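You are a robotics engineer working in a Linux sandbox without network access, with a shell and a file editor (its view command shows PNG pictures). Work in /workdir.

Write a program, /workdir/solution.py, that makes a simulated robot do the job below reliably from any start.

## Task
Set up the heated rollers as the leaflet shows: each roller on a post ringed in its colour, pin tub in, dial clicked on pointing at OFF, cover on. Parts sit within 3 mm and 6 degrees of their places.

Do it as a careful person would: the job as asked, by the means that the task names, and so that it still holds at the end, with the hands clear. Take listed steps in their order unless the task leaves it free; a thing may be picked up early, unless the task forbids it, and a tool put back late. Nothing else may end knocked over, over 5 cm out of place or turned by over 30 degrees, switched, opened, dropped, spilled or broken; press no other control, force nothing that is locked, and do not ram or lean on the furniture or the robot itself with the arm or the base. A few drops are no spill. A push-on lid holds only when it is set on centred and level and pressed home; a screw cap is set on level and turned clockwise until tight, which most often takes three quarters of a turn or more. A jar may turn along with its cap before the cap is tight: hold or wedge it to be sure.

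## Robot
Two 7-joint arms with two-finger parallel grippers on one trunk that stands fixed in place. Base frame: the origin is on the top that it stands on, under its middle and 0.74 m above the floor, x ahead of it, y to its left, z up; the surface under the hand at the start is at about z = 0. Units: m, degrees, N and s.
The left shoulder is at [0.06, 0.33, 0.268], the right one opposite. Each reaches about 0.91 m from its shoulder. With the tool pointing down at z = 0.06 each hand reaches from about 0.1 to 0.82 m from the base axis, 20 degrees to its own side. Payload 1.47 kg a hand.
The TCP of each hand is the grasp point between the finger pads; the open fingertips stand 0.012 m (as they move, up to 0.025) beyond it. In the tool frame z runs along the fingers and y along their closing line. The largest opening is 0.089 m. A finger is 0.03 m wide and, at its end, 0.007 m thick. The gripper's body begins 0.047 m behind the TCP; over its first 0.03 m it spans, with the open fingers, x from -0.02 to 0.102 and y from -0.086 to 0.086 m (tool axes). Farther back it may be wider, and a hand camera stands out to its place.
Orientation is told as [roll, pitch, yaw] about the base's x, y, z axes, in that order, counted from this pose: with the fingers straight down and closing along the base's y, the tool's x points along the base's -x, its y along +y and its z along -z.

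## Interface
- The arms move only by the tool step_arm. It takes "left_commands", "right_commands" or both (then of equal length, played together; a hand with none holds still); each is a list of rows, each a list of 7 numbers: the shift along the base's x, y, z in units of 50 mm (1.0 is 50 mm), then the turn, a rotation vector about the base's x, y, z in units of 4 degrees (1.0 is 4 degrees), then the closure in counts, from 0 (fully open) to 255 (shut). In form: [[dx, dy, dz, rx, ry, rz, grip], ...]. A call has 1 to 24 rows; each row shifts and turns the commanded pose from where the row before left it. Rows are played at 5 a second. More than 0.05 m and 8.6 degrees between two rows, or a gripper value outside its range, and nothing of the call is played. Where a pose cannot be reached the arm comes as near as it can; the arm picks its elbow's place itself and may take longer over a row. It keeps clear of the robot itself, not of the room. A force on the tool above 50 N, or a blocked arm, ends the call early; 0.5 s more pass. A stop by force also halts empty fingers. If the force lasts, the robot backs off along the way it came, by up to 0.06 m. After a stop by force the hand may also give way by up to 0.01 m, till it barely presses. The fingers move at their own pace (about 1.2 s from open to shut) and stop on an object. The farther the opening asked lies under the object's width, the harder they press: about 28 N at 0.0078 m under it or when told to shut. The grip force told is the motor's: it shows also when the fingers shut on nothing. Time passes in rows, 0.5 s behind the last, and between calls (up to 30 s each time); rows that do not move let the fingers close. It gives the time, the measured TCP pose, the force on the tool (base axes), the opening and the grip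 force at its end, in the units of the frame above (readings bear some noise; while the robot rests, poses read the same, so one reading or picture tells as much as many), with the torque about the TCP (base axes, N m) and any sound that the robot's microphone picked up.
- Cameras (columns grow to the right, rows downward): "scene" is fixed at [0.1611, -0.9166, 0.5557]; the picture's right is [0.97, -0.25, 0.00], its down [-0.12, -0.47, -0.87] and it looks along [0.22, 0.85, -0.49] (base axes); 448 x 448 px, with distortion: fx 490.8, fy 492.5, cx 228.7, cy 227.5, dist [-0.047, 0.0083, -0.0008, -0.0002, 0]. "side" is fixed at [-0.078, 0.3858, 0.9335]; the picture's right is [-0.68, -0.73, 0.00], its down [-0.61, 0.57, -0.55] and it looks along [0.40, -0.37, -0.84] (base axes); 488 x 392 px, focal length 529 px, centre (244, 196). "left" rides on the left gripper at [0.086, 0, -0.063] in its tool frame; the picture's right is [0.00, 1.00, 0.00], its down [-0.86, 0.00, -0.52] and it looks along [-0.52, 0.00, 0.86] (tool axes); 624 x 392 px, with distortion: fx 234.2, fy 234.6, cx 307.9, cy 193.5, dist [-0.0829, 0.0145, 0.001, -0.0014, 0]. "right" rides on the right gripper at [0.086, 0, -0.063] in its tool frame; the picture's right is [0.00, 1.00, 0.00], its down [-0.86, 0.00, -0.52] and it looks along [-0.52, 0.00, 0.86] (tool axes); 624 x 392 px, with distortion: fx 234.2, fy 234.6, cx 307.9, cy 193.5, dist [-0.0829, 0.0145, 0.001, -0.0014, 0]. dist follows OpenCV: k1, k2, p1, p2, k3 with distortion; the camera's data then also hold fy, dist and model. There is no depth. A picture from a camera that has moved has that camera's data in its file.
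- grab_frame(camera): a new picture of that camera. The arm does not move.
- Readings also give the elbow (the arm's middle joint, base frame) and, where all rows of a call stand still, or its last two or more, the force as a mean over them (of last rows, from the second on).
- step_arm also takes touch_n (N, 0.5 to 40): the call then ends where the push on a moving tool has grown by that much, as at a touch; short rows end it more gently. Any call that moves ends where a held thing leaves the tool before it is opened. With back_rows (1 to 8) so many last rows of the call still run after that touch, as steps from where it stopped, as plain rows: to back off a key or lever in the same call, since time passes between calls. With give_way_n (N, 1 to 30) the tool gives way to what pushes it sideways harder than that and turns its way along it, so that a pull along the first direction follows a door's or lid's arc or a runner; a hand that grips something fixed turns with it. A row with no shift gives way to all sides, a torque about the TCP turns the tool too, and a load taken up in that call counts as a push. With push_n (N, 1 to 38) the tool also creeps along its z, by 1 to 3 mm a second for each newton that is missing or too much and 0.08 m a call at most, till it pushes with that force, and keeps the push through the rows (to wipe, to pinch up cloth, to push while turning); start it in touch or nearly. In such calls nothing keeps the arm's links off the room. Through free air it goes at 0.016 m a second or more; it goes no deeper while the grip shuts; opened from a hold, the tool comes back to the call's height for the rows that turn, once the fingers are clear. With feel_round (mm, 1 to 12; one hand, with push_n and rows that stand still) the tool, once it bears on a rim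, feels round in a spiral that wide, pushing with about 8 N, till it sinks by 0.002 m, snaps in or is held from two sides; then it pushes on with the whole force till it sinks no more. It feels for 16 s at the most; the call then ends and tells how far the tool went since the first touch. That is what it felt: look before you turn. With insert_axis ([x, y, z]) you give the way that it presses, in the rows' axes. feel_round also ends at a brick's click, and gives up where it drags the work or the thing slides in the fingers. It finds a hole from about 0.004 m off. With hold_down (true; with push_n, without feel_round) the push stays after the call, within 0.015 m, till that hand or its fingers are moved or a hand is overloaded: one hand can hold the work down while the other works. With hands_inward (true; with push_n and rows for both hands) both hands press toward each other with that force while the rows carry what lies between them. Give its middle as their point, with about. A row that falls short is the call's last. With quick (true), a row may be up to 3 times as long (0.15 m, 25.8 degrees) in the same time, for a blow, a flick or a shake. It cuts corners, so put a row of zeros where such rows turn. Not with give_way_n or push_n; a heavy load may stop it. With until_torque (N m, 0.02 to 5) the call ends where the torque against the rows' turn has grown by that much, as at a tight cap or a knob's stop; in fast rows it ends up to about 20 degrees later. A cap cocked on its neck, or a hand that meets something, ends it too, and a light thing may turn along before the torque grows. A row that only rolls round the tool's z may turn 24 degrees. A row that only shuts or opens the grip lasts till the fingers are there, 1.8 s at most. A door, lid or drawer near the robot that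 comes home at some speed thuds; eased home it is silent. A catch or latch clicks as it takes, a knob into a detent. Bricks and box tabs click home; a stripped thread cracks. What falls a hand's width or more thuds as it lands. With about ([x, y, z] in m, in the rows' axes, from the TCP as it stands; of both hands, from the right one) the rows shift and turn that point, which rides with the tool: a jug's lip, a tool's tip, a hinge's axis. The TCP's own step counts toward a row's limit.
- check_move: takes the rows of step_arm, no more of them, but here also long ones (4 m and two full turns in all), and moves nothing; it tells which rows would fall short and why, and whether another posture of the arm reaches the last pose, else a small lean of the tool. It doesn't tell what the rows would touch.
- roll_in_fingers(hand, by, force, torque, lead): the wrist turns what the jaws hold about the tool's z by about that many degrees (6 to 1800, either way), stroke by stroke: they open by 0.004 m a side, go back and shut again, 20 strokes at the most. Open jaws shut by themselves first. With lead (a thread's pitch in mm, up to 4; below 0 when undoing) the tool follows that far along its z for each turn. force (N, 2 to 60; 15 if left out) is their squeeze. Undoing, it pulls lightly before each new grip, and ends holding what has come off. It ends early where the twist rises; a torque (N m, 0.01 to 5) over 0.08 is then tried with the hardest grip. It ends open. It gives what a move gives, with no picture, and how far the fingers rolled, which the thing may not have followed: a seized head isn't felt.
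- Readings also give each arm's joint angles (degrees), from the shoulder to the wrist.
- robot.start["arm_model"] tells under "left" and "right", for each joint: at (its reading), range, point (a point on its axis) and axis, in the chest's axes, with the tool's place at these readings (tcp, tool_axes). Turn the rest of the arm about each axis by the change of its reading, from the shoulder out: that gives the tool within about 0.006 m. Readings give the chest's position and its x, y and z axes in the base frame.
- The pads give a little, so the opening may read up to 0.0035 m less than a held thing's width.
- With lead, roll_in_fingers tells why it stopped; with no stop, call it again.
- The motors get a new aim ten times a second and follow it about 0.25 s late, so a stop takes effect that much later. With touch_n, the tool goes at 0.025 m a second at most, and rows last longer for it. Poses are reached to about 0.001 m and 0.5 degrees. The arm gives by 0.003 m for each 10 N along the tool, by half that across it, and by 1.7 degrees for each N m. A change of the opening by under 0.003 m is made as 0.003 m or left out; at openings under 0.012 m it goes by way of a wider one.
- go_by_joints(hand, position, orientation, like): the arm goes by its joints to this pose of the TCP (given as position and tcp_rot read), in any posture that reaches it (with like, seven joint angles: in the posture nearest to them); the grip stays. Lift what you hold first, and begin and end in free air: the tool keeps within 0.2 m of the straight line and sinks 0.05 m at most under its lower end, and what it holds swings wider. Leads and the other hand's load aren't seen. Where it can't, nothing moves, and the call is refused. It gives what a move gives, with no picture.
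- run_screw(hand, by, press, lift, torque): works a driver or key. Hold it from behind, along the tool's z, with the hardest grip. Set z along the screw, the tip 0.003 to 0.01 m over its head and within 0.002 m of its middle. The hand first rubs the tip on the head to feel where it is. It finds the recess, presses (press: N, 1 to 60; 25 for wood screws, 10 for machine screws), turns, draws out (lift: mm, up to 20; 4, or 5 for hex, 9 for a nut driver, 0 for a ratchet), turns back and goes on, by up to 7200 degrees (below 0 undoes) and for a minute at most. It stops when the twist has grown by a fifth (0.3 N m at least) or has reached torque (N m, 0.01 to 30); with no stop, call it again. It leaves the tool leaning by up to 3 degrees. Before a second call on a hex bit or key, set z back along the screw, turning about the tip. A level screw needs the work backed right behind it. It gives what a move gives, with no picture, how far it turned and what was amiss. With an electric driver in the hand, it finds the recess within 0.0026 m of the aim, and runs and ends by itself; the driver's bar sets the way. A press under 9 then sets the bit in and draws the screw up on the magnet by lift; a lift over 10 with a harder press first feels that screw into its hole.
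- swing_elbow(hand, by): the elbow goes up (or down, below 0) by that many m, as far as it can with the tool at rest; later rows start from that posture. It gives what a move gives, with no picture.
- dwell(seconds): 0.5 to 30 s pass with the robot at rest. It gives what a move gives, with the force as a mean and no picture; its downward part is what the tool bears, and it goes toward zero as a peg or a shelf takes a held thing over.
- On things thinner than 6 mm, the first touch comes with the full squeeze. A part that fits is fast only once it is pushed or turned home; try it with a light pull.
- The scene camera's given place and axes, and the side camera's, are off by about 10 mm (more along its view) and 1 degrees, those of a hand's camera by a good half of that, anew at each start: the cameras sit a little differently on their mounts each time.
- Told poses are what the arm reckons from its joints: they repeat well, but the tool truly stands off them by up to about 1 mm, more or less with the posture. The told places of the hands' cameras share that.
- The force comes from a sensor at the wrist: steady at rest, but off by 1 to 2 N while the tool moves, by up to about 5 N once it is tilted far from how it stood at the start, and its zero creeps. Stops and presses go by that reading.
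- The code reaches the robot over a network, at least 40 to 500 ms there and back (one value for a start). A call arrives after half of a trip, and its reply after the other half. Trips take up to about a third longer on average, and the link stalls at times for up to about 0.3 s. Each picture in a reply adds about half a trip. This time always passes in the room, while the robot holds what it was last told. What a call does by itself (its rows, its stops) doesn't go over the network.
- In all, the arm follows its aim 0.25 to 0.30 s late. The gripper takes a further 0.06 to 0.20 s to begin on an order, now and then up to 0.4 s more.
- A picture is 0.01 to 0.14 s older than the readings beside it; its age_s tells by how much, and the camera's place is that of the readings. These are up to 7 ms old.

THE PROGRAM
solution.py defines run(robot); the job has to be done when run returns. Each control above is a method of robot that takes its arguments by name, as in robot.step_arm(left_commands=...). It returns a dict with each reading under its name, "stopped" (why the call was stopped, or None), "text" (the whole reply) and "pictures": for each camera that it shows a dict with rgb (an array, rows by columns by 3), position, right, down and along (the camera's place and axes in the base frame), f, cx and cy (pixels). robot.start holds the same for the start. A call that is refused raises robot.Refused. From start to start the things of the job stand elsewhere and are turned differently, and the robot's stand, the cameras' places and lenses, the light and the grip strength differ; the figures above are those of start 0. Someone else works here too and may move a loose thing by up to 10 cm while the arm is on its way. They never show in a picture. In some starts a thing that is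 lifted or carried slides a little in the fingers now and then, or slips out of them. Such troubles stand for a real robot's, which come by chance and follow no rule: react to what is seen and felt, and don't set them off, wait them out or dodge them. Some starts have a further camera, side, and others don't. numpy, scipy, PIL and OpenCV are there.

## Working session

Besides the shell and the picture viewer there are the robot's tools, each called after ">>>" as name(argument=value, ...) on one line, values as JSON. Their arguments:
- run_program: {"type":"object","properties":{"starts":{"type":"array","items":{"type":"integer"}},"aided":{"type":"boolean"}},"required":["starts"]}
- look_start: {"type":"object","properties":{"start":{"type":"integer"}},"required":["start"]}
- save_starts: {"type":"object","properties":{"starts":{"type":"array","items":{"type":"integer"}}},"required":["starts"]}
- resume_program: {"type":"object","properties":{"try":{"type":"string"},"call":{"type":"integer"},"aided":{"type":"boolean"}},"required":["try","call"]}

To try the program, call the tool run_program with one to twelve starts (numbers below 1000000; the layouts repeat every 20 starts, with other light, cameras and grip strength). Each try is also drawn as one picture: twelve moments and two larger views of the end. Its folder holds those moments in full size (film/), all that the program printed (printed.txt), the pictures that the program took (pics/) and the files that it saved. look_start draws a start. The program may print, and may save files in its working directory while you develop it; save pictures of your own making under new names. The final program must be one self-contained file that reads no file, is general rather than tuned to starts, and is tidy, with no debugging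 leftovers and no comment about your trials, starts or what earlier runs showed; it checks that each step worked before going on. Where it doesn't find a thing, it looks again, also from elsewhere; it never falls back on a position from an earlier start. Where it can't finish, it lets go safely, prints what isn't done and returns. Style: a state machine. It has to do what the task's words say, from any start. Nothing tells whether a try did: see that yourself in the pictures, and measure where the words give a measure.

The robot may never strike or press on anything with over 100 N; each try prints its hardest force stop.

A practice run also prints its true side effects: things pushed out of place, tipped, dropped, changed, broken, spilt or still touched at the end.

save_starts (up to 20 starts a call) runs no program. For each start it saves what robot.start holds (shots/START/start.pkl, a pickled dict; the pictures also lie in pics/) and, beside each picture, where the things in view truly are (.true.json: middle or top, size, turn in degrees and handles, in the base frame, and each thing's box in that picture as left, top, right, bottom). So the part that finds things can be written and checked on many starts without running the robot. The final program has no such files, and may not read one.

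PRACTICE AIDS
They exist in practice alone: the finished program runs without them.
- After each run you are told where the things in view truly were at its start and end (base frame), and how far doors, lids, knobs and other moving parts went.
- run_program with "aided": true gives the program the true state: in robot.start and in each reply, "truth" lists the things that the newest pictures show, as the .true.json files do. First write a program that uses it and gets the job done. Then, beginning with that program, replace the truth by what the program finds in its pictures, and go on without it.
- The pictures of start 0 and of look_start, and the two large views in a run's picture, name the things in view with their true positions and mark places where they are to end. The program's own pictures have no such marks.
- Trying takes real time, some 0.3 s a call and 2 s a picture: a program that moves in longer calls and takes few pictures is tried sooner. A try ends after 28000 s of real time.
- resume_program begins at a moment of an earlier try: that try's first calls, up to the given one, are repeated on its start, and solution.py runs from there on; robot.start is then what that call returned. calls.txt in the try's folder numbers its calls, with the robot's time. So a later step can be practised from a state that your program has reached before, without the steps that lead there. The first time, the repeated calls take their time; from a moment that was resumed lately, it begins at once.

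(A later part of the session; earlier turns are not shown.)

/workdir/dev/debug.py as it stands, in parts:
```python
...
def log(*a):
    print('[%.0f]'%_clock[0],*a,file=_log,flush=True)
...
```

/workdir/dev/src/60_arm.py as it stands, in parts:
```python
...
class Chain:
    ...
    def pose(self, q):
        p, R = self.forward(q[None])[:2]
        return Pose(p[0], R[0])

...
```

>>> run_program(starts=[1,2,3,4,5,7], aided=true)

```text
start 1: the program ran to its end; ended at 1308 s after 714 calls; force stops 0; side effects: none; picture: runs/015_start1/film.png
truly, at the start (base frame, m): roller heater middle [0.343, -0.087, 0.051], turned -87.0 degrees; pink hair roller middle [0.422, 0.35, 0.042], turned -90.0 degrees; pink hair roller middle [0.312, 0.226, 0.042], turned -134.0 degrees; pink hair roller middle [0.285, 0.36, 0.042], turned 35.0 degrees; purple hair roller middle [0.43, 0.256, 0.042], turned 107.0 degrees; purple hair roller middle [0.404, 0.131, 0.042], turned 30.0 degrees; purple hair roller middle [0.258, 0.284, 0.042], turned -90.0 degrees; purple hair roller middle [0.239, 0.176, 0.042], turned 125.0 degrees; teal hair roller middle [0.42, 0.197, 0.042], turned -171.0 degrees; teal hair roller middle [0.36, 0.346, 0.042], turned -19.0 degrees; teal hair roller middle [0.32, 0.103, 0.033], turned 115.0 degrees; teal hair roller middle [0.376, 0.265, 0.042], turned -80.0 degrees; pin tub middle [0.245, -0.331, 0.033], turned -90.0 degrees; roller cover middle [0.399, -0.401, 0.065], turned -90.0 degrees; heat dial middle [0.266, -0.447, 0.017], turned 161.0 degrees; pink t-shirt middle [0.387, 0.531, 0.047], its own corners (two of the hem, then the upper outer ends) [[0.379, 0.625, 0.008], [0.407, 0.521, 0.006], [0.258, 0.611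, 0.016], [0.447, 0.6, 0.005]], the middle of its top edge [0.355, 0.421, 0.008], 12% lying open
truly, at the end (base frame, m): roller heater middle [0.343, -0.087, 0.051], turned -87.0 degrees; pink hair roller middle [0.394, 0.027, 0.084], turned -167.0 degrees; pink hair roller middle [0.4, -0.113, 0.084], turned 147.0 degrees; pink hair roller middle [0.397, -0.042, 0.084], turned -17.0 degrees; purple hair roller middle [0.335, 0.039, 0.084], turned 104.0 degrees; purple hair roller middle [0.337, -0.017, 0.084], turned 36.0 degrees; purple hair roller middle [0.341, -0.073, 0.084], turned -59.0 degrees; purple hair roller middle [0.343, -0.129, 0.084], turned 75.0 degrees; teal hair roller middle [0.279, 0.036, 0.084], turned 130.0 degrees; teal hair roller middle [0.282, -0.02, 0.084], turned -128.0 degrees; teal hair roller middle [0.287, -0.132, 0.084], turned -65.0 degrees; teal hair roller middle [0.285, -0.076, 0.084], turned -164.0 degrees; pin tub middle [0.401, -0.208, 0.067], turned -37.0 degrees; roller cover middle [0.341, -0.046, 0.099], turned -87.0 degrees; heat dial middle [0.299, -0.214, 0.051], turned -85.0 degrees; pink t-shirt middle [0.387, 0.531, 0.047], its own corners (two of the hem, then the upper outer ends) [[0.379, 0.625, 0.008], [0.407, 0.521, 0.006], [0.258, 0.611, 0.016], [0.447, 0.6, 0.005]], the middle of its top edge [0.355, 0.421, 0.008], 12% lying open
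carry: there is no way to carry the dial
click: the left hand did not arrive (None)
click: the right hand did not arrive (stopped in row 2 (right hand): the held thing left the tool; the commanded pose is now the measured one)
The heated rollers are set up.

start 2: the program ran to its end; ended at 594 s after 351 calls; force stops 0; side effects: none; picture: runs/015_start2/film.png
truly, at the start (base frame, m): roller heater middle [0.283, -0.063, 0.051], turned 167.0 degrees; pink hair roller middle [0.422, 0.35, 0.042], turned -90.0 degrees; pink hair roller middle [0.358, 0.191, 0.042], turned 14.0 degrees; pink hair roller middle [0.188, 0.397, 0.019], turned 72.0 degrees; purple hair roller middle [0.437, 0.283, 0.042], turned -135.0 degrees; purple hair roller middle [0.422, 0.152, 0.042], turned -90.0 degrees; purple hair roller middle [0.294, 0.329, 0.042], turned -150.0 degrees; purple hair roller middle [0.184, 0.145, 0.016], turned -89.0 degrees; teal hair roller middle [0.422, 0.218, 0.042], turned -90.0 degrees; teal hair roller middle [0.319, 0.388, 0.04], turned -92.0 degrees; teal hair roller middle [0.371, 0.138, 0.042], turned 26.0 degrees; teal hair roller middle [0.325, 0.262, 0.042], turned -50.0 degrees; pin tub middle [0.233, -0.279, 0.033], turned -97.0 degrees; roller cover middle [0.392, -0.394, 0.065], turned -91.0 degrees; heat dial middle [0.258, -0.42, 0.017], turned 53.0 degrees; roller set leaflet middle [0.62, -0.117, 0.133], turned -90.0 degrees
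truly, at the end (base frame, m): roller heater middle [0.283, -0.063, 0.051], turned 167.0 degrees; pink hair roller middle [0.38, -0.143, 0.084], turned -94.0 degrees; pink hair roller middle [0.311, -0.127, 0.084], turned -57.0 degrees; pink hair roller middle [0.316, 0.578, 0.042], turned 92.0 degrees; purple hair roller middle [0.437, 0.283, 0.042], turned -135.0 degrees; purple hair roller middle [0.422, 0.152, 0.042], turned -90.0 degrees; purple hair roller middle [0.294, 0.329, 0.042], turned -150.0 degrees; purple hair roller middle [0.184, 0.145, 0.016], turned -89.0 degrees; teal hair roller middle [0.422, 0.218, 0.042], turned -90.0 degrees; teal hair roller middle [0.319, 0.389, 0.04], turned -92.0 degrees; teal hair roller middle [0.371, 0.138, 0.042], turned 26.0 degrees; teal hair roller middle [0.325, 0.262, 0.042], turned -50.0 degrees; pin tub middle [0.233, -0.279, 0.033], turned -97.0 degrees; roller cover middle [0.392, -0.394, 0.065], turned -91.0 degrees; heat dial middle [0.258, -0.42, 0.017], turned 53.0 degrees; pink t-shirt middle [0.385, 0.531, 0.044], its own corners (two of the hem, then the upper outer ends) [[0.379, 0.626, 0.008], [0.407, 0.52, 0.006], [0.259, 0.608, 0.02], [0.448, 0.6, 0.005]], the middle of its top edge [0.356, 0.42, 0.008], 12% lying open
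grasp: the fingers met something on their way to the pink roller
carry: there is no way to carry the pink roller
carry: there is no way to carry the pink roller
carry: there is no way to carry the pink roller
carry: there is no way to carry the pink roller
carry: there is no way to carry the pink roller
carry: there is no way to carry the pink roller
put_back: there is no place for the pink roller
put_back: there is no place for the pink roller
put_back: there is no place for the pink roller
put_back: there is no place for the pink roller
put_back: there is no place for the pink roller
put_back: there is no place for the pink roller
put_back: there is no place for the pink roller
put_back: there is no place for the pink roller
put_back: there is no place for the pink roller
put_back: there is no place for the pink roller
put_back: there is no place for the pink roller
Not done: pink roller, purple roller, purple roller, purple roller, purple roller, teal roller, teal roller, teal roller, teal roller, pin tub, dial, cover

start 3: the program ran to its end; ended at 1085 s after 549 calls; force stops 0; side effects: none; picture: runs/015_start3/film.png
truly, at the start (base frame, m): roller heater middle [0.262, -0.154, 0.051], turned -4.0 degrees; pink hair roller middle [0.422, 0.25, 0.042], turned -90.0 degrees; pink hair roller middle [0.362, 0.144, 0.042], turned 2.0 degrees; pink hair roller middle [0.178, 0.252, 0.019], turned -91.0 degrees; purple hair roller middle [0.422, 0.184, 0.042], turned -90.0 degrees; purple hair roller middle [0.387, 0.051, 0.042], turned -67.0 degrees; purple hair roller middle [0.258, 0.184, 0.042], turned -90.0 degrees; purple hair roller middle [0.261, 0.071, 0.042], turned 3.0 degrees; teal hair roller middle [0.412, 0.137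, 0.042], turned 75.0 degrees; teal hair roller middle [0.33, 0.261, 0.042], turned -41.0 degrees; teal hair roller middle [0.32, 0.05, 0.042], turned 31.0 degrees; teal hair roller middle [0.348, 0.208, 0.042], turned 147.0 degrees; pin tub middle [0.243, -0.457, 0.033], turned -168.0 degrees; roller cover middle [0.399, -0.501, 0.065], turned -90.0 degrees; heat dial middle [0.267, -0.56, 0.017], turned -56.0 degrees; roller board middle [0.34, 0.151, 0.004], turned -90.0 degrees
truly, at the end (base frame, m): roller heater middle [0.262, -0.155, 0.051], turned -4.0 degrees; pink hair roller middle [0.153, -0.091, 0.084], turned -162.0 degrees; pink hair roller middle [0.224, -0.096, 0.084], turned -75.0 degrees; pink hair roller middle [0.294, -0.1, 0.084], turned 24.0 degrees; purple hair roller middle [0.192, -0.152, 0.084], turned -129.0 degrees; purple hair roller middle [0.303, -0.159, 0.084], turned -109.0 degrees; purple hair roller middle [0.248, -0.156, 0.084], turned -78.0 degrees; purple hair roller middle [0.136, -0.149, 0.084], turned -99.0 degrees; teal hair roller middle [0.245, -0.212, 0.084], turned 60.0 degrees; teal hair roller middle [0.188, -0.209, 0.084], turned 22.0 degrees; teal hair roller middle [0.132, -0.205, 0.084], turned 43.0 degrees; teal hair roller middle [0.3, -0.215, 0.084], turned 152.0 degrees; pin tub middle [0.389, -0.109, 0.067], turned -98.0 degrees; roller cover middle [0.221, -0.152, 0.099], turned -4.0 degrees; heat dial middle [0.382, -0.212, 0.051], turned -8.0 degrees; pink t-shirt middle [0.388, 0.431, 0.048], its own corners (two of the hem, then the upper outer ends) [[0.38, 0.525, 0.008], [0.407, 0.421, 0.006], [0.259, 0.511, 0.016], [0.448, 0.5, 0.005]], the middle of its top edge [0.355, 0.32, 0.008], 12% lying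 open
solution.py:1698: UserWarning: Gimbal lock detected. Setting third angle to zero since it is not possible to uniquely determine all angles.
  if (arm.swing(contact.posture, contact.top, self.obstacles(arm, things), hand_balls)
The heated rollers are set up.

start 4: the program ran to its end; ended at 986 s after 688 calls; force stops 0; side effects: none; picture: runs/015_start4/film.png
truly, at the start (base frame, m): roller heater middle [0.275, -0.138, 0.051], turned 0.0 degrees; pink hair roller middle [0.499, 0.291, 0.019], turned 88.0 degrees; pink hair roller middle [0.322, 0.182, 0.042], turned -37.0 degrees; pink hair roller middle [0.189, 0.281, 0.019], turned -84.0 degrees; purple hair roller middle [0.392, 0.241, 0.042], turned 44.0 degrees; purple hair roller middle [0.422, 0.102, 0.042], turned -90.0 degrees; purple hair roller middle [0.258, 0.234, 0.042], turned -90.0 degrees; purple hair roller middle [0.167, 0.09, 0.034], turned -83.0 degrees; teal hair roller middle [0.399, 0.178, 0.042], turned -113.0 degrees; teal hair roller middle [0.324, 0.301, 0.042], turned -130.0 degrees; teal hair roller middle [0.356, 0.083, 0.042], turned 123.0 degrees; teal hair roller middle [0.31, 0.252, 0.042], turned 100.0 degrees; pin tub middle [0.244, -0.396, 0.033], turned -172.0 degrees; roller cover middle [0.399, -0.451, 0.065], turned -90.0 degrees; heat dial middle [0.236, -0.555, 0.017], turned 116.0 degrees; roller set leaflet middle [0.595, -0.06, 0.133], turned -96.0 degrees
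truly, at the end (base frame, m): roller heater middle [0.274, -0.138, 0.051], turned 0.0 degrees; pink hair roller middle [0.233, -0.082, 0.084], turned -164.0 degrees; pink hair roller middle [0.163, -0.081, 0.084], turned -120.0 degrees; pink hair roller middle [0.302, -0.082, 0.084], turned -157.0 degrees; purple hair roller middle [0.149, -0.14, 0.084], turned 45.0 degrees; purple hair roller middle [0.261, -0.141, 0.084], turned -152.0 degrees; purple hair roller middle [0.316, -0.14, 0.084], turned -122.0 degrees; purple hair roller middle [0.205, -0.14, 0.084], turned -56.0 degrees; teal hair roller middle [0.26, -0.197, 0.084], turned -150.0 degrees; teal hair roller middle [0.204, -0.196, 0.084], turned 171.0 degrees; teal hair roller middle [0.148, -0.195, 0.084], turned 139.0 degrees; teal hair roller middle [0.316, -0.197, 0.084], turned 111.0 degrees; pin tub middle [0.399, -0.087, 0.067], turned -146.0 degrees; roller cover middle [0.233, -0.137, 0.099], turned -1.0 degrees; heat dial middle [0.398, -0.189, 0.051], turned 0.0 degrees; pink t-shirt middle [0.388, 0.481, 0.048], its own corners (two of the hem, then the upper outer ends) [[0.38, 0.575, 0.008], [0.407, 0.471, 0.006], [0.259, 0.561, 0.016], [0.448, 0.55, 0.005]], the middle of its top edge [0.356, 0.37, 0.008], 12% lying open
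click: the right hand did not arrive (None)
inspect: something does not sit right on the heater
The heated rollers are set up.

start 5: the program ran to its end; ended at 2752 s after 1811 calls; force stops 0; side effects: none; picture: runs/015_start5/film.png
truly, at the start (base frame, m): roller heater middle [0.282, -0.145, 0.051], turned -7.0 degrees; pink hair roller middle [0.422, 0.3, 0.042], turned -90.0 degrees; pink hair roller middle [0.374, 0.164, 0.042], turned -94.0 degrees; pink hair roller middle [0.191, 0.33, 0.019], turned 69.0 degrees; purple hair roller middle [0.491, 0.232, 0.016], turned -90.0 degrees; purple hair roller middle [0.492, 0.115, 0.016], turned -89.0 degrees; purple hair roller middle [0.246, 0.247, 0.042], turned 17.0 degrees; purple hair roller middle [0.136, 0.15, 0.034], turned -85.0 degrees; teal hair roller middle [0.422, 0.168, 0.042], turned -90.0 degrees; teal hair roller middle [0.306, 0.273, 0.042], turned -18.0 degrees; teal hair roller middle [0.314, 0.09, 0.042], turned -156.0 degrees; teal hair roller middle [0.314, 0.222, 0.042], turned 87.0 degrees; pin tub middle [0.245, -0.381, 0.033], turned -90.0 degrees; roller cover middle [0.399, -0.451, 0.065], turned -90.0 degrees; heat dial middle [0.211, -0.551, 0.015], turned 90.0 degrees; pink t-shirt middle [0.386, 0.504, 0.048], its own corners (two of the hem, then the upper outer ends) [[0.378, 0.576, 0.007], [0.412, 0.476, 0.005], [0.244, 0.538, 0.017], [0.447, 0.552, 0.005]], the middle of its top edge [0.369, 0.368, 0.007], 13% lying open
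truly, at the end (base frame, m): roller heater middle [0.282, -0.145, 0.051], turned -7.0 degrees; pink hair roller middle [0.179, -0.075, 0.084], turned -97.0 degrees; pink hair roller middle [0.248, -0.084, 0.084], turned -98.0 degrees; pink hair roller middle [0.191, 0.33, 0.019], turned 69.0 degrees; purple hair roller middle [0.491, 0.232, 0.016], turned -90.0 degrees; purple hair roller middle [0.492, 0.115, 0.016], turned -89.0 degrees; purple hair roller middle [0.39, 0.27, 0.042], turned 24.0 degrees; purple hair roller middle [0.136, 0.15, 0.034], turned -85.0 degrees; teal hair roller middle [0.422, 0.168, 0.042], turned -90.0 degrees; teal hair roller middle [0.306, 0.273, 0.042], turned -18.0 degrees; teal hair roller middle [0.314, 0.09, 0.042], turned -156.0 degrees; teal hair roller middle [0.314, 0.222, 0.042], turned 87.0 degrees; pin tub middle [0.245, -0.381, 0.033], turned -90.0 degrees; roller cover middle [0.399, -0.451, 0.065], turned -90.0 degrees; heat dial middle [0.211, -0.551, 0.015], turned 90.0 degrees; pink t-shirt middle [0.386, 0.504, 0.048], its own corners (two of the hem, then the upper outer ends) [[0.378, 0.576, 0.007], [0.412, 0.476, 0.005], [0.244, 0.538, 0.017], [0.447, 0.552, 0.005]], the middle of its top edge [0.369, 0.368, 0.007], 13% lying open
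Not done: pink roller, purple roller, purple roller, purple roller, purple roller, teal roller, teal roller, teal roller, teal roller, pin tub, dial, cover

start 7: the program ran to its end; ended at 2713 s after 1819 calls; force stops 0; side effects: none; picture: runs/015_start7/film.png
truly, at the start (base frame, m): roller heater middle [0.256, 0.04, 0.051], turned -90.0 degrees; pink hair roller middle [0.422, 0.45, 0.042], turned -90.0 degrees; pink hair roller middle [0.34, 0.318, 0.042], turned -90.0 degrees; pink hair roller middle [0.273, 0.435, 0.042], turned -92.0 degrees; purple hair roller middle [0.429, 0.395, 0.042], turned -173.0 degrees; purple hair roller middle [0.427, 0.23, 0.042], turned 20.0 degrees; purple hair roller middle [0.258, 0.384, 0.042], turned -90.0 degrees; purple hair roller middle [0.125, 0.251, 0.034], turned -55.0 degrees; teal hair roller middle [0.398, 0.333, 0.042], turned -81.0 degrees; teal hair roller middle [0.34, 0.45, 0.042], turned -90.0 degrees; teal hair roller middle [0.346, 0.273, 0.042], turned 86.0 degrees; teal hair roller middle [0.35, 0.388, 0.042], turned 127.0 degrees; pin tub middle [0.208, -0.186, 0.031], turned -110.0 degrees; roller cover middle [0.399, -0.301, 0.065], turned -90.0 degrees; heat dial middle [0.26, -0.365, 0.017], turned -164.0 degrees; roller set leaflet middle [0.602, 0.06, 0.133], turned -85.0 degrees
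truly, at the end (base frame, m): roller heater middle [0.256, 0.04, 0.051], turned -90.0 degrees; pink hair roller middle [0.312, 0.082, 0.084], turned -103.0 degrees; pink hair roller middle [0.313, 0.012, 0.084], turned -91.0 degrees; pink hair roller middle [0.312, 0.153, 0.084], turned -134.0 degrees; purple hair roller middle [0.253, 0.166, 0.084], turned 148.0 degrees; purple hair roller middle [0.253, 0.11, 0.084], turned 16.0 degrees; purple hair roller middle [0.254, 0.054, 0.084], turned -95.0 degrees; purple hair roller middle [0.125, 0.251, 0.034], turned -55.0 degrees; teal hair roller middle [0.51, 0.389, 0.034], turned -67.0 degrees; teal hair roller middle [0.34, 0.45, 0.042], turned -90.0 degrees; teal hair roller middle [0.346, 0.273, 0.042], turned 86.0 degrees; teal hair roller middle [0.35, 0.388, 0.042], turned 127.0 degrees; pin tub middle [0.208, -0.186, 0.031], turned -110.0 degrees; roller cover middle [0.399, -0.301, 0.065], turned -90.0 degrees; heat dial middle [0.26, -0.365, 0.017], turned -164.0 degrees; pink t-shirt middle [0.388, 0.631, 0.048], its own corners (two of the hem, then the upper outer ends) [[0.38, 0.725, 0.008], [0.407, 0.621, 0.006], [0.259, 0.711, 0.016], [0.448, 0.7, 0.005]], the middle of its top edge [0.356, 0.52, 0.008], 12% lying open
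Not done: purple roller, teal roller, teal roller, teal roller, teal roller, pin tub, dial, cover
```

```bash
cd /workdir/runs; cat > ../dev/lg <<'E'
#!/bin/bash
# lg run from to : compact log between times
awk -v a=$2 -v b=$3 '{t=substr($1,2,length($1)-2)+0} /^\[/&&t>=a&&t<=b{print}' /workdir/runs/$1/log.txt | grep -v "${4:-LOOK\|go_b\|seated?}" | sed 's/stopped in row \([0-9]*\) ([a-z ]*): the force on the tool changed.*/TOUCH \1/; s/; the commanded pose.*//' | cut -c1-${W:-170}
E
chmod +x ../dev/lg; for s in 1 2 3 4 5 7; do echo == $s; grep "END\|TROUBLE\|SLIDE\|SHUN" 015_start$s/log.txt | cut -c1-260 | uniq -f1 -c | head -14; done; grep -h TRUEHOLD 015_start3/log.txt | cut -c1-120
```

```text
== 1
      1 [662] TRUEHOLD teal before [ 6.2 -0.8 -6.3] after [ 3.2 -0.5 -3.3] tilt true 4 before 0 after 3 SLIDE
      1 [774] SHUN
      1 [774] TROUBLE there is no way to carry the dial
      1 [931] TROUBLE the left hand did not arrive (None)
      1 [1042] TRUEHOLD dial before [1.7 0.  0.1] after [ 0.8  0.7 -0. ] tilt true 4 before 0 after 0 SLIDE
      1 [1046] TRUEHOLD dial before [ 1.2  0.3 -0.2] after [ 1.1  0.6 -0.1] tilt true 3 before 0 after 0 SLIDE
      1 [1065] TROUBLE the right hand did not arrive (stopped in row 2 (right hand): the held thing left the tool; the commanded pose is now the measured one)
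      1 [1306] END pink 1.1/0/0 | pink 0.1/0/0 | pink 1.2/0/0 | purp 0.3/0/0 | purp 0.8/0/0 | purp 0.8/0/0 | purp 0.5/0/0 | teal 0.7/0/0 | teal 0.7/0/0 | teal 1.0/0/0 | teal 0.8/0/0 | pin  0.6/0/0 | dial 1.8/0/2 | cove 1.5/0/0 clicked True troubles 3
== 2
      2 [223] SHUN
      1 [272] TROUBLE the fingers met something on their way to the pink roller
      1 [394] SHUN
      1 [394] TROUBLE there is no way to carry the pink roller
      1 [395] SHUN
      1 [395] TROUBLE there is no way to carry the pink roller
      1 [404] SHUN
      1 [404] TROUBLE there is no way to carry the pink roller
      1 [542] SHUN
      1 [542] TROUBLE there is no way to carry the pink roller
      1 [548] SHUN
      1 [548] TROUBLE there is no way to carry the pink roller
      1 [556] SHUN
      1 [556] TROUBLE there is no way to carry the pink roller
== 3
     20 [237] SHUN
      1 [1033] TRUEHOLD cove before [ 2.5 -0.3 -1.1] after [ 2.4  0.6 -1.3] tilt true 1 before 0 after 0 SLIDE
      1 [1082] END pink 1.1/0/0 | pink 1.1/0/0 | pink 1.4/0/0 | purp 0.4/0/0 | purp 0.8/0/0 | purp 0.6/0/0 | purp 0.6/0/0 | teal 0.1/0/0 | teal 0.5/0/0 | teal 1.1/0/0 | teal 0.5/0/0 | pin  2.0/0/0 | dial 0.6/0/-4 | cove 1.5/0/0 clicked True troubles 0
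== 4
      1 [609] TRUEHOLD pin  before [-2.9 -0.2  5.5] after [-1.  -0.2 -1. ] tilt true 1 before 0 after 1 SLIDE
      1 [659] TROUBLE the right hand did not arrive (None)
      1 [744] TRUEHOLD dial before [ 2.4 -0.6 -2.2] after [ 3.1 -1.2 -3. ] tilt true 0 before 0 after 17 SLIDE
      1 [747] TRUEHOLD dial before [ 3.2 -1.2 -2.7] after [ 3.1 -0.7 -2.7] tilt true 18 before 0 after 0 SLIDE
      1 [794] TROUBLE something does not sit right on the heater
      1 [883] TRUEHOLD dial before [ 2.8 -0.4 -0.2] after [ 1.6 -0.9 -0.4] tilt true 1 before 0 after 0 SLIDE
      1 [953] TRUEHOLD cove before [ 2.7 -0.2  0.9] after [ 2.7 -0.1  0.7] tilt true 0 before 0 after 0 SLIDE
      1 [986] END pink 1.1/0/0 | pink 1.1/0/0 | pink 0.2/0/0 | purp 1.8/0/0 | purp 1.6/0/0 | purp 1.9/0/0 | purp 0.6/0/0 | teal 0.9/0/0 | teal 1.0/0/0 | teal 1.4/0/0 | teal 1.2/0/0 | pin  1.6/0/0 | dial 1.4/0/0 | cove 1.7/0/-1 clicked True troubles 2
== 5
      1 [191] TRUEHOLD pink before [ 3.3 -1.  -2.8] after [ 3.4 -1.1 -2.8] tilt true 5 before 1 after 0 SLIDE
      1 [1599] TRUEHOLD purp before [ 2.1  1.  -1.5] after [ 2.2  0.1 -1. ] tilt true 1 before 0 after 1 SLIDE
      1 [2751] END pink 1.4/0/0 | pink 1.0/0/0 | BAD pink 69.0/0/0 | BAD purp 286.0/0/0 | BAD purp 302.0/0/0 | BAD purp 326.9/0/0 | BAD purp 323.5/89/0 | BAD teal 324.5/0/0 | BAD teal 306.8/0/0 | BAD teal 298.6/0/0 | BAD teal 300.8/0/0 | BAD pin  320.2/0/0 | BAD dial 
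== 7
      1 [2712] END pink 1.1/0/0 | pink 1.1/0/0 | pink 1.3/0/0 | purp 0.5/0/0 | purp 0.6/0/0 | purp 0.5/0/0 | BAD purp 55.5/0/0 | BAD teal 188.4/0/0 | BAD teal 224.7/0/0 | BAD teal 267.8/0/0 | BAD teal 315.0/0/0 | BAD pin  149.2/21/0 | BAD dial 288.4/0/-74 | BAD cove 4
[160] TRUEHOLD pink before [ 0.6 -0.3  0.1] after [ 0.6 -0.2  0.2] tilt true 0 before 0 after 0 
[164] TRUEHOLD pink before [0.6 0.1 0.5] after [ 0.6 -0.1  0.4] tilt true 0 before 0 after 0 
[204] TRUEHOLD pink before [-0.6  0.2  0.6] after [ 0.2 -0.   0.8] tilt true 0 before 0 after 0 
[208] TRUEHOLD pink before [ 0.7 -0.6  0.6] after [ 0.9 -0.   0.5] tilt true 0 before 0 after 0 
[327] TRUEHOLD purp before [ 0.3 -0.1  1.2] after [ 0.4 -0.5  1.1] tilt true 0 before 0 after 0 
[367] TRUEHOLD pink before [-1.2 -0.   1.7] after [-1.1  0.4  1.8] tilt true 90 before 90 after 90 
[457] TRUEHOLD pink before [-1.6 -0.4 -1.1] after [ 0.5 -1.5 -0.5] tilt true 1 before 0 after 0 
[460] TRUEHOLD pink before [ 0.8 -1.7 -0.4] after [ 1.  -1.4 -0.3] tilt true 1 before 0 after 0 
[512] TRUEHOLD purp before [-0.4 -0.3  0.5] after [ 0.8 -0.9  0.8] tilt true 0 before 0 after 0 
[516] TRUEHOLD purp before [ 0.9 -0.7  1.5] after [ 0.7 -0.7  1.5] tilt true 0 before 0 after 0 
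[558] TRUEHOLD purp before [0.5 0.3 0.5] after [-0.4 -0.1  0.4] tilt true 0 before 0 after 0 
[561] TRUEHOLD purp before [0.2 0.4 0.2] after [0.2 0.1 0.1] tilt true 1 before 0 after 0 
[605] TRUEHOLD purp before [ 1.  -0.4 -0.4] after [ 0.8 -0.8 -0.2] tilt true 1 before 0 after 0 
[608] TRUEHOLD purp before [ 1.2 -0.6 -0.3] after [ 1.3 -0.4 -0.1] tilt true 1 before 0 after 0 
[651] TRUEHOLD purp before [ 2.2 -0.1 -0.7] after [ 1.2 -0.8 -0.8] tilt true 0 before 0 after 0 
[655] TRUEHOLD purp before [ 1.1 -0.7 -0.9] after [ 1.6 -0.7 -0.8] tilt true 0 before 0 after 0 
[698] TRUEHOLD teal before [-0.1  0.1  1. ] after [-0.3 -0.5  1.1] tilt true 0 before 0 after 0 
[702] TRUEHOLD teal before [-0.2 -0.4  0.1] after [-0.3 -0.5  0.1] tilt true 0 before 0 after 1 
[744] TRUEHOLD teal before [0.3 0.3 0.5] after [ 0.4 -0.3  0.3] tilt true 0 before 0 after 0 
[748] TRUEHOLD teal before [ 0.3 -0.2 -0. ] after [ 0.3 -0.1 -0.1] tilt true 0 before 0 after 0 
[799] TRUEHOLD teal before [-0.6  0.2  0.8] after [-0.4 -0.4  0.9] tilt true 1 before 0 after 0 
[802] TRUEHOLD teal before [ 0.3 -0.9  1. ] after [ 0.5 -0.7  1.1] tilt true 1 before 0 after 0 
[854] TRUEHOLD teal before [ 0.5  0.2 -0.8] after [ 0.6 -0.7 -0.7] tilt true 0 before 0 after 0 
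[857] TRUEHOLD teal before [ 0.9 -0.7 -0.9] after [ 1.3 -1.  -0.6] tilt true 1 before 0 after 0 
[908] TRUEHOLD pin  before [-0.4 -0.1  0.6] after [ 1.  -0.8  0.8] tilt true 0 before 0 after 0 
[912] TRUEHOLD pin  before [ 0.4 -0.9  0.7] after [ 0.8 -1.2  0.8] tilt true 1 before 0 after 0 
[952] TRUEHOLD dial before [-0.6 -0.1 -0.6] after [ 0.4 -0.9 -0.2] tilt true 0 before 0 after 0 
[956] TRUEHOLD dial before [ 0.3 -1.  -0.1] after [ 0.4 -1.7  0.2] tilt true 1 before 0 after 0 
[1033] TRUEHOLD cove before [ 2.5 -0.3 -1.1] after [ 2.4  0.6 -1.3] tilt true 1 before 0 after 0 SLIDE
[1037] TRUEHOLD cove before [ 2.3  0.6 -0.7] after [ 2.3  0.4 -0.9] tilt true 0 before 0 after 0 
```

```bash
cd /workdir/dev; ./lg 015_start1 745 790 "LOOK\|seated?" | cut -c1-230 | head -40; echo ...; ./lg 015_start1 895 935; echo ...; ./lg 015_start1 1035 1070
```

```text
[745]   go_b r 0  [0.2611, -0.448, 0.1869] [0.1, 15.0, -154.0] F [0.1, -0.1, 0.3] w 0.0437 [-85, -22, 28, 146, -150, -57, 77]  {'like_off': 1.3}
[748]   step r 4  [0.2624, -0.4478, 0.0885] [-0.3, 15.0, -154.5] F [0.1, 0.2, 0.4] w 0.0437   
[749] refit sup 0.82 [34] [0.0038 0.2828 0.0284] [ 0.0011 -0.0022  0.    ] ev 1.4
[749] mark [ 0.  -0.  -0.4]
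[749] STATE grasp s091
[751]   step r 1  [0.2614, -0.4478, 0.0892] [-0.2, 15.0, -154.0] F [0.2, 0.1, 0.2] w 0.0437   
[754]   step r 13 {'touch_n': 4} [0.261, -0.4479, 0.0405] [0.2, 15.1, -154.2] F [0.0, 0.0, 0.2] w 0.0437   
[757]   step r 1  [0.2609, -0.4479, 0.0403] [0.2, 15.1, -154.2] F [-0.1, 0.1, 0.5] w 0.0336   
[759]   step r 5  [0.2613, -0.4479, 0.0896] [0.3, 15.0, -154.2] F [0.0, 0.2, -0.1] w 0.0336   
[760]   step r 4  [0.2614, -0.4477, 0.1874] [0.3, 15.0, -154.2] F [0.0, 0.1, 0.0] w 0.0336   
[760] STATE carry s092
[760] REFUSED go_by_joints {'hand': 'right', 'position': [0.5101626791665672, -0.46458345936673473, 0.30432070159228], 'orientation': [57.264577168366486, -6.358462814558
[760] REFUSED go_by_joints {'hand': 'right', 'position': [0.46830485914541253, -0.6967316036799148, 0.4051618283369667], 'orientation': [63.019407373769084, 28.7705445070
[760] REFUSED go_by_joints {'hand': 'right', 'position': [0.2894703685217486, -0.8285315505126251, 0.40515544289605954], 'orientation': [22.350420195045928, 64.5333823216
[760] REFUSED go_by_joints {'hand': 'right', 'position': [0.5802129465142337, -0.5048080311100611, 0.40518303875047373], 'orientation': [65.67968791923593, -15.0652405467
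[760] REFUSED go_by_joints {'hand': 'right', 'position': [0.2894703685217486, -0.8285315505126251, 0.40515544289605954], 'orientation': [22.350420195045928, 64.5333823216
[765]   go_b r 0  [0.2191, -0.6925, 0.3602] [27.6, 24.9, -167.9] F [-0.1, 0.1, 0.0] w 0.0336 [-84, -12, 0, 112, -150, -57, 78]  {'like_off': 0.4}
[765] REFUSED go_by_joints {'hand': 'right', 'position': [0.49693795627911785, -0.6366574957510469, 0.4650103850850298], 'orientation': [72.83057061031926, 5.107208108643
[765] REFUSED go_by_joints {'hand': 'right', 'position': [0.4970603600461506, -0.6370333120312864, 0.4657385773174692], 'orientation': [72.89026218605734, 5.3618223975558
[765] REFUSED go_by_joints {'hand': 'right', 'position': [0.38458301204506906, -0.820441006737657, 0.5412619213519346], 'orientation': [77.65300687029429, 36.365894726009
[765] REFUSED go_by_joints {'hand': 'right', 'position': [0.1978662281917507, -0.9016982641503533, 0.5412567199901597], 'orientation': [49.208635015676066, 74.71843023011
[765] REFUSED go_by_joints {'hand': 'right', 'position': [0.5323820721643763, -0.6803524477769687, 0.541279920341006], 'orientation': [80.0575954416809, -4.23210060147492
[765] REFUSED go_by_joints {'hand': 'right', 'position': [0.1978662281917507, -0.9016982641503533, 0.5412567199901597], 'orientation': [49.208635015676066, 74.71843023011
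[769]   go_b r 0  [0.2217, -0.6911, 0.3599] [27.5, 24.9, -167.8] F [-0.2, 0.0, 0.1] w 0.0336 [-84, -12, 0, 112, -150, -57, 78]  {'like_off': 0.4}
[769] REFUSED go_by_joints {'hand': 'right', 'position': [0.4982622820308988, -0.6346930165011688, 0.46488249087674294], 'orientation': [72.81345081501087, 5.289713034733
[769] REFUSED go_by_joints {'hand': 'right', 'position': [0.4985075890586436, -0.6345424257875657, 0.4653853684136375], 'orientation': [72.85896149741126, 5.4636326640358
[769] REFUSED go_by_joints {'hand': 'right', 'position': [0.38728010074608815, -0.8183461983578959, 0.5410940281971762], 'orientation': [77.6144330117894, 36.572280037122
[769] REFUSED go_by_joints {'hand': 'right', 'position': [0.20151448012631484, -0.9005508099105703, 0.5410889113242139], 'orientation': [48.488548722757024, 74.9355368803
[769] REFUSED go_by_joints {'hand': 'right', 'position': [0.5339600026884647, -0.6777940140663969, 0.5411120223440194], 'orientation': [80.05515364641005, -4.102200264691
[769] REFUSED go_by_joints {'hand': 'right', 'position': [0.20151448012631484, -0.9005508099105703, 0.5410889113242139], 'orientation': [48.488548722757024, 74.9355368803
[774]   go_b r 0  [0.2227, -0.6913, 0.3595] [27.5, 24.9, -167.8] F [-0.1, 0.0, -0.1] w 0.0336 [-84, -12, 0, 112, -150, -57, 78]  {'like_off': 0.1}
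[774] REFUSED go_by_joints {'hand': 'right', 'position': [0.4988065737573725, -0.6339571998403222, 0.46471354173739454], 'orientation': [72.7927068276835, 5.4534674031573
[774] SHUN
[774] TROUBLE there is no way to carry the dial
[774] STATE recover s093
[776] STATE put_back s094
[776] STATE carry s095
[779]   go_b r 0  [0.3742, -0.315, 0.2722] [14.5, 20.7, -105.6] F [-0.1, -0.1, 0.2] w 0.0336 [-35, -18, 14, 130, -149, -58, 73]  {'like_off': 0.6}
[782]   go_b r 0  [0.1237, -0.1223, 0.1866] [-0.1, 14.9, -44.8] F [0.2, 0.2, 0.2] w 0.0336 [13, -25, 29, 148, -149, -60, 68]  {'like_off': 1.6}
[782] STATE set_aside s096
...
[896]   step l 13 {'touch_n': 4} [0.1216, -0.1179, 0.028] [0.1, 0.0, 31.4] F [-0.3, -0.1, 0.0] w 0.0441   
[898]   step l 1  [0.1215, -0.1178, 0.0277] [0.1, 0.0, 31.4] F [-0.3, -0.1, 0.1] w 0.0336   
[900]   step l 5  [0.1207, -0.1175, 0.0776] [0.1, 0.0, 31.4] F [-0.2, -0.2, -0.1] w 0.0336   
[901]   step l 4  [0.1211, -0.1175, 0.1823] [-0.1, -0.2, 31.4] F [0.1, 0.0, -0.4] w 0.0336   
[901] STATE carry s102
[908] STATE align s103
[910]   step l 2  [0.299, -0.2135, 0.1564] [-0.1, -0.3, 33.6] F [-0.1, -0.1, -0.1] w 0.0336   
[911] hold firm * [14] [20] [ 0.8  1.1 -0. ] [-0.  -0.1 -0. ]
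[911] hold slid  [15] [21] [1.7 1.  0.6] [-0.  -9.5  0. ]
[911] mark [-0.0024 -0.0009  0.3695]
[911] TRUEHOLD dial before [ 1.4  0.1 -0.8] after [ 0.6 -1.1 -0.8] tilt true 0 before 0 after 0 
[911] heater sup 1.00 [89] [0.5    0.8141 0.1837] [-0.0057  0.0111  0.0703]
[914]   step l 5  [0.2996, -0.2135, 0.0879] [-0.3, 0.1, 33.7] F [-0.7, -0.5, 0.3] w 0.0336   
[915] hold firm * [17] [19] [ 0.2  0.1 -0.3] [-0.  -0.1 -0. ]
[915] hold slid  [18] [19] [ 0.6  0.1 -0.1] [-0.  -4.8 -0. ]
[915] mark [-0.0012  0.0008  0.2554]
[915] TRUEHOLD dial before [ 0.9 -0.5 -0.7] after [ 0.7 -0.6 -0.4] tilt true 0 before 0 after 0 
[915] heater sup 0.93 [99] [ 0.1158 -0.0809  0.4261] [-0.0053  0.0121 -0.0135]
[917]   step l 1  [0.3011, -0.2139, 0.0848] [0.1, 0.4, 33.1] F [-0.3, -0.2, -0.1] w 0.0336   
[917] STATE insert s104
[920]   step l 10 {'touch_n': 12} [0.3009, -0.2137, 0.079] [0.1, 0.4, 33.2] F [-0.1, 0.7, 0.6] w 0.0336  TOUCH 10
[920] height 0.009414336255433628
[923]   step l 3 {'push_n': 10, 'feel_round': 5, 'insert_axis': [0, 0, -1]} [0.3009, -0.2129, 0.0708] [-0.4, 0.6, 33.2] F [-0.2, 0.3, 1.6] w 0.0336  stopped in row 3 (lef
[923] height 0.001214336255433629
[923] STATE click s105
[927]   step l 12 {'touch_n': 25} [0.3013, -0.2136, 0.0699] [0.3, 0.2, 33.2] F [-4.6, 11.9, 18.6] w 0.0336   
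[929]   step l 1  [0.3011, -0.2135, 0.0698] [0.4, 0.2, 33.2] F [-0.2, 0.0, -0.1] w 0.0437   
[931]   step l 3  [0.3007, -0.2143, 0.0849] [-0.4, 0.2, 33.2] F [-0.2, -0.1, -0.2] w 0.0437   
[931] TROUBLE the left hand did not arrive (None)
[931] STATE recover s106
...
[1036]   step r 5  [0.2977, -0.213, 0.1206] [0.0, -3.3, -146.6] F [0.0, -0.2, -0.2] w 0.0336   
[1038]   step r 3  [0.2978, -0.2134, 0.1844] [0.0, -3.3, -146.6] F [0.3, 0.1, -0.1] w 0.0336   
[1038] STATE carry s111
[1039] STATE align s112
[1041]   step r 2  [0.2996, -0.2129, 0.1559] [-0.1, 0.4, -147.1] F [0.1, -0.1, 0.0] w 0.0336   
[1042] hold firm * [18] [21] [ 0.9 -0.6  0.1] [ 0.  0. -0.]
[1042] hold slid  [18] [21] [ 1.  -0.7  0. ] [ 0.   0.1 -0. ]
[1042] mark [-0.0018 -0.0019  0.3471]
[1042] TRUEHOLD dial before [1.7 0.  0.1] after [ 0.8  0.7 -0. ] tilt true 4 before 0 after 0 SLIDE
[1042] heater sup 0.98 [88] [-1.5205 -1.9036  0.0215] [-0.0044 -0.0043 -0.258 ]
[1045]   step r 5  [0.2975, -0.2154, 0.0879] [-0.1, 0.1, -147.1] F [0.1, 0.2, 0.3] w 0.0336   
[1046] hold firm * [19] [21] [ 0.1 -0.3 -0.1] [-0. -0. -0.]
[1046] hold slid  [19] [21] [ 0.2 -0.3 -0.3] [-0.  0. -0.]
[1046] mark [-0.0006 -0.0013 -0.2247]
[1046] TRUEHOLD dial before [ 1.2  0.3 -0.2] after [ 1.1  0.6 -0.1] tilt true 3 before 0 after 0 SLIDE
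[1046] heater sup 1.00 [47] [0.0183 0.3957 0.0445] [-0.0085 -0.0062 -0.1801]
[1048]   step r 1  [0.2969, -0.2144, 0.0852] [-0.1, 0.0, -147.6] F [-0.1, 0.1, 0.0] w 0.0336   
[1048] STATE insert s113
[1052]   step r 10 {'touch_n': 12} [0.2979, -0.2149, 0.0718] [-0.1, 0.1, -147.0] F [-0.2, 0.1, 2.8] w 0.0336   
[1054]   step r 2 {'touch_n': 8} [0.2976, -0.2146, 0.0714] [0.2, -0.1, -147.6] F [0.1, 0.2, 0.8] w 0.0336  TOUCH 2
[1054] height 0.0014469327602442683
[1054] STATE click s114
[1057]   step r 12 {'touch_n': 25} [0.2994, -0.2136, 0.0667] [0.0, 0.4, -146.9] F [-6.4, -1.4, 19.8] w 0.0333   
[1060]   step r 1  [0.2993, -0.2137, 0.067] [0.0, 0.4, -146.9] F [-0.1, 0.0, 0.2] w 0.0444   
[1061]   step r 3  [0.2975, -0.2154, 0.0844] [0.0, 0.5, -146.9] F [-0.1, 0.1, 0.1] w 0.0444   
[1063]   step r 1  [0.2978, -0.2152, 0.0857] [-0.2, 0.1, -147.0] F [0.2, -0.8, 3.6] w 0.0   
[1065]   step r 2  [0.2977, -0.2135, 0.0906] [-0.2, 0.2, -146.9] F [0.0, 0.1, 0.2] w 0.0  stopped in row 2 (right hand): the held thing left the tool
[1065] TROUBLE the right hand did not arrive (stopped in row 2 (right hand): the held thing left the tool
[1065] STATE recover s115
[1068]   step r 1  [0.2977, -0.2134, 0.0905] [-0.3, 0.1, -147.0] F [-0.1, 0.1, 0.2] w 0.0437   
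[1070]   step r 5  [0.2977, -0.2138, 0.1408] [-0.2, 0.2, -147.0] F [-0.3, 0.0, 0.2] w 0.0437   
```

```bash
cd /workdir/dev; grep -h REFUSED ../runs/015_start*/log.txt | sed 's/.*\]} //' | sed 's/[0-9.]\+/N/g' | sort | uniq -c; grep REFUSED ../runs/015_start1/log.txt | sed 's/\([0-9]\.[0-9][0-9]\)[0-9]*/\1/g' | sed -n '1p;2p;6p' | cut -c1-700; ./lg 015_start1 728 746 "LOOK\|seated?" | cut -c1-150
```

```text
     57 it found no way there; nothing moved
[760] REFUSED go_by_joints {'hand': 'right', 'position': [0.51, -0.46, 0.30], 'orientation': [57.26, -6.35, -115.09], 'like': [-41.50, -26.96, 15.40, 149.07, -78.81, -2.53, -12.12]} it found no way there; nothing moved
[760] REFUSED go_by_joints {'hand': 'right', 'position': [0.46, -0.69, 0.40], 'orientation': [63.01, 28.77, -160.97], 'like': [-61.53, -17.81, 14.50, 130.29, -79.68, 7.04, 29.10]} it found no way there; nothing moved
[765] REFUSED go_by_joints {'hand': 'right', 'position': [0.49, -0.63, 0.46], 'orientation': [72.83, 5.10, -128.37], 'like': [-48.17, -19.43, -0.00, 126.92, -89.67, -10.88, 1.62]} it found no way there; nothing moved
[729]   step r 10 {'touch_n': 12} [0.4031, -0.2055, 0.0954] [-0.1, 14.6, 62.8] F [-0.2, 0.2, -0.2] w 0.0469   
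[730]   step r 2 {'touch_n': 8} [0.4029, -0.2055, 0.0939] [-0.2, 14.7, 62.7] F [0.1, -1.1, 4.0] w 0.0469   
[730] height 0.0005501761670683586
[730] STATE release s088
[732]   step r 1  [0.4029, -0.2056, 0.0939] [-0.1, 14.6, 62.8] F [-0.4, 0.0, 0.2] w 0.0577   
[734]   step r 5  [0.4023, -0.2056, 0.1417] [-0.1, 14.6, 62.8] F [0.0, 0.1, 0.0] w 0.0577   
[736]   step r 2  [0.402, -0.2057, 0.1804] [-0.1, 14.6, 62.8] F [0.0, 0.2, 0.1] w 0.0577   
[737] STATE choose s089
[737] PLAN dial [ 0.2649 -0.4465  0.008 ] tilt 0 right phi 15 cost 4.2 seat
[737] STATE approach s090
[740]   step r 1  [0.4022, -0.2057, 0.1802] [-0.1, 14.6, 62.8] F [0.0, 0.2, 0.2] w 0.0437   
[742]   go_b r 0  [0.5695, -0.3867, 0.2752] [-36.2, 30.6, 89.5] F [-0.1, 0.0, 0.4] w 0.0437 [-13, -13, 10, 137, -56, 26, 124]  {'like_off': 0.4}
[745]   go_b r 0  [0.2611, -0.448, 0.1869] [0.1, 15.0, -154.0] F [0.1, -0.1, 0.3] w 0.0437 [-85, -22, 28, 146, -150, -57, 77]  {'like_off': 1.3}
```

```bash
cd /workdir/dev; ./lg 015_start2 200 410 "LOOK\|seated?\|STATE\|hold\|heater" | sed 's/\([0-9]\.[0-9][0-9][0-9]\)[0-9]*/\1/g' | awk '!/go_b/ || /phi/ || (++n<0) || $1>="[340]"' | cut -c1-200 | head -60
```

```text
[223] SHUN
[223] PLAN pink roller [0.220 0.385 0.019 ] tilt 90 left phi -75 cost 8.1 [0.574 0.21  0.019]
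[253] SHUN
[253] PLAN pink roller [0.220 0.385 0.019 ] tilt 90 left phi 90 cost 8.6 [0.574 0.21  0.019]
[266]   step l 4  [0.188, 0.397, 0.083] [-0.1, -0.1, -17.9] F [-0.5, -0.3, -0.3] w 0.047   
[267] refit sup 0.97 [60] [-0.036 -0.003  0.01  ] [-0.000 -0.002 -0.034] ev 0.6
[268]   step l 1  [0.188, 0.396, 0.082] [-0.1, -0.1, -17.9] F [-0.2, -0.1, -0.3] w 0.047   
[272]   step l 13 {'touch_n': 4} [0.188, 0.396, 0.035] [0.0, -0.2, -17.8] F [-0.2, -0.2, -0.3] w 0.047  TOUCH 13
[272] TROUBLE the fingers met something on their way to the pink roller
[276]   step l 5  [0.189, 0.396, 0.086] [-0.1, -0.3, -17.8] F [-0.3, -0.1, -0.5] w 0.047   
[277]   step l 4  [0.188, 0.395, 0.176] [0.4, -0.2, -17.9] F [-0.2, -0.2, -0.3] w 0.047   
[325]   step r 1  [0.432, -0.416, 0.317] [2.3, 13.9, 150.3] F [-0.5, 0.0, 0.2] w 0.088   
[337] FOUND [('pink', [0.22, 0.384, 0.023], 92, False), ('purp', [0.294, 0.329, 0.008], 0, np.True_), ('purp', [0.219, 0.147, 0.016], 90, False), ('purp', [0.422, 0.152, 
[369]   go_b r 0  [0.329, -0.550, 0.359] [-0.1, -0.1, 90.1] F [0.4, 0.3, 0.2] w 0.088 [-39, -25, 0, 119, 0, 86, 51]  {'like_off': 0.5}
[372]   go_b l 0  [0.009, 0.477, 0.188] [-24.1, -16.3, 7.2] F [-0.5, 0.1, -0.2] w 0.047 [-115, -37, -2, 155, 5, 90, 66]  {'like_off': 2.2}
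[373]   step l 1  [0.009, 0.478, 0.188] [-24.1, -16.3, 7.0] F [-0.4, 0.0, -0.2] w 0.047   
[373] examine [ 0.55 -0.56] [np.float64(0.95), np.float64(0.96)]
[373] PLAN pink roller [0.220 0.386  0.021] tilt 92 left phi -105 cost 8.1 [0.574 0.21  0.019]
[379]   go_b l 0  [0.207, 0.708, 0.275] [-10.9, -49.5, 45.5] F [-0.4, 0.1, 0.0] w 0.047 [-71, -34, -10, 154, 57, 37, 100]  {'like_off': 0.9}
[382]   go_b l 0  [0.164, 0.404, 0.187] [-0.1, -13.2, 161.8] F [-0.3, -0.2, -0.2] w 0.047 [12, -28, -22, 153, 163, -67, 164]  {'like_off': 3.4}
[383]   step l 4  [0.164, 0.403, 0.082] [0.0, -13.8, 161.8] F [-0.2, -0.4, -0.1] w 0.047   
[384] refit sup 0.88 [52] [ 0.214 -0.494 -1.119] [-0.223 -0.669  0.128] ev 0.7
[386]   step l 1  [0.165, 0.404, 0.081] [0.0, -12.7, 162.3] F [-0.4, -0.4, 0.0] w 0.047   
[389]   step l 13 {'touch_n': 4} [0.165, 0.402, 0.031] [0.0, -12.7, 161.9] F [-0.4, -0.1, 0.0] w 0.047   
[390]   step l 1  [0.165, 0.402, 0.031] [0.0, -12.7, 161.9] F [-0.6, -0.3, 0.3] w 0.038   
[392]   step l 5  [0.165, 0.402, 0.080] [0.0, -12.7, 161.8] F [-0.3, -0.1, -0.5] w 0.038   
[394]   step l 4  [0.164, 0.402, 0.187] [0.0, -12.7, 161.9] F [-0.3, -0.2, -0.7] w 0.038   
[394] SHUN
[394] TROUBLE there is no way to carry the pink roller
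[395] REFUSED go_by_joints {'hand': 'left', 'position': [0.593, 0.368, 0.408], 'orientation': [-66.326, -16.063
[395] REFUSED go_by_joints {'hand': 'left', 'position': [0.593, 0.368, 0.408], 'orientation': [-66.326, -16.063
[395] SHUN
[395] TROUBLE there is no way to carry the pink roller
[397] REFUSED go_by_joints {'hand': 'left', 'position': [0.593, 0.368, 0.408], 'orientation': [-66.326, -16.063
[397] REFUSED go_by_joints {'hand': 'left', 'position': [0.593, 0.368, 0.408], 'orientation': [-66.326, -16.063
[400]   go_b l 0  [0.391, 0.335, 0.335] [-19.0, 7.0, 146.4] F [-0.4, -0.4, -0.7] w 0.038 [11, -12, 1, 112, 164, -67, 164]  {'like_off': 1.0}
[400] REFUSED go_by_joints {'hand': 'left', 'position': [0.589, 0.255, 0.437], 'orientation': [-40.781, -63.812
[400] REFUSED go_by_joints {'hand': 'left', 'position': [0.589, 0.256, 0.437], 'orientation': [-40.413, -63.959
[400] REFUSED go_by_joints {'hand': 'left', 'position': [0.644, 0.240, 0.542], 'orientation': [-74.276, -49.823
[400] REFUSED go_by_joints {'hand': 'left', 'position': [0.635, 0.197, 0.542], 'orientation': [-34.102, -77.811
[403]   go_b l 0  [0.391, 0.339, 0.334] [-19.0, 7.0, 146.9] F [-0.3, 0.0, -0.3] w 0.038 [10, -12, 0, 112, 164, -67, 164]  {'like_off': 0.4}
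[403] REFUSED go_by_joints {'hand': 'left', 'position': [0.589, 0.261, 0.436], 'orientation': [-40.625, -63.846
[403] REFUSED go_by_joints {'hand': 'left', 'position': [0.589, 0.260, 0.436], 'orientation': [-40.281, -63.930
[403] REFUSED go_by_joints {'hand': 'left', 'position': [0.644, 0.245, 0.541], 'orientation': [-74.163, -49.906
[403] REFUSED go_by_joints {'hand': 'left', 'position': [0.636, 0.201, 0.541], 'orientation': [-33.761, -77.795
[404]   go_b l 0  [0.392, 0.341, 0.334] [-19.0, 7.0, 147.4] F [-0.2, -0.3, -0.3] w 0.038 [10, -12, 0, 112, 164, -67, 164]  {'like_off': 0.3}
[404] REFUSED go_by_joints {'hand': 'left', 'position': [0.590, 0.263, 0.436], 'orientation': [-40.487, -63.909
[404] SHUN
[404] TROUBLE there is no way to carry the pink roller
[408]   go_b l 0  [0.165, 0.403, 0.187] [0.2, -12.8, 162.0] F [-0.4, -0.1, -0.4] w 0.038 [12, -29, -21, 153, 164, -67, 164]  {'like_off': 3.5}
[410]   step l 4  [0.166, 0.403, 0.081] [-0.2, -12.6, 162.1] F [-0.4, -0.2, -0.4] w 0.038   
```

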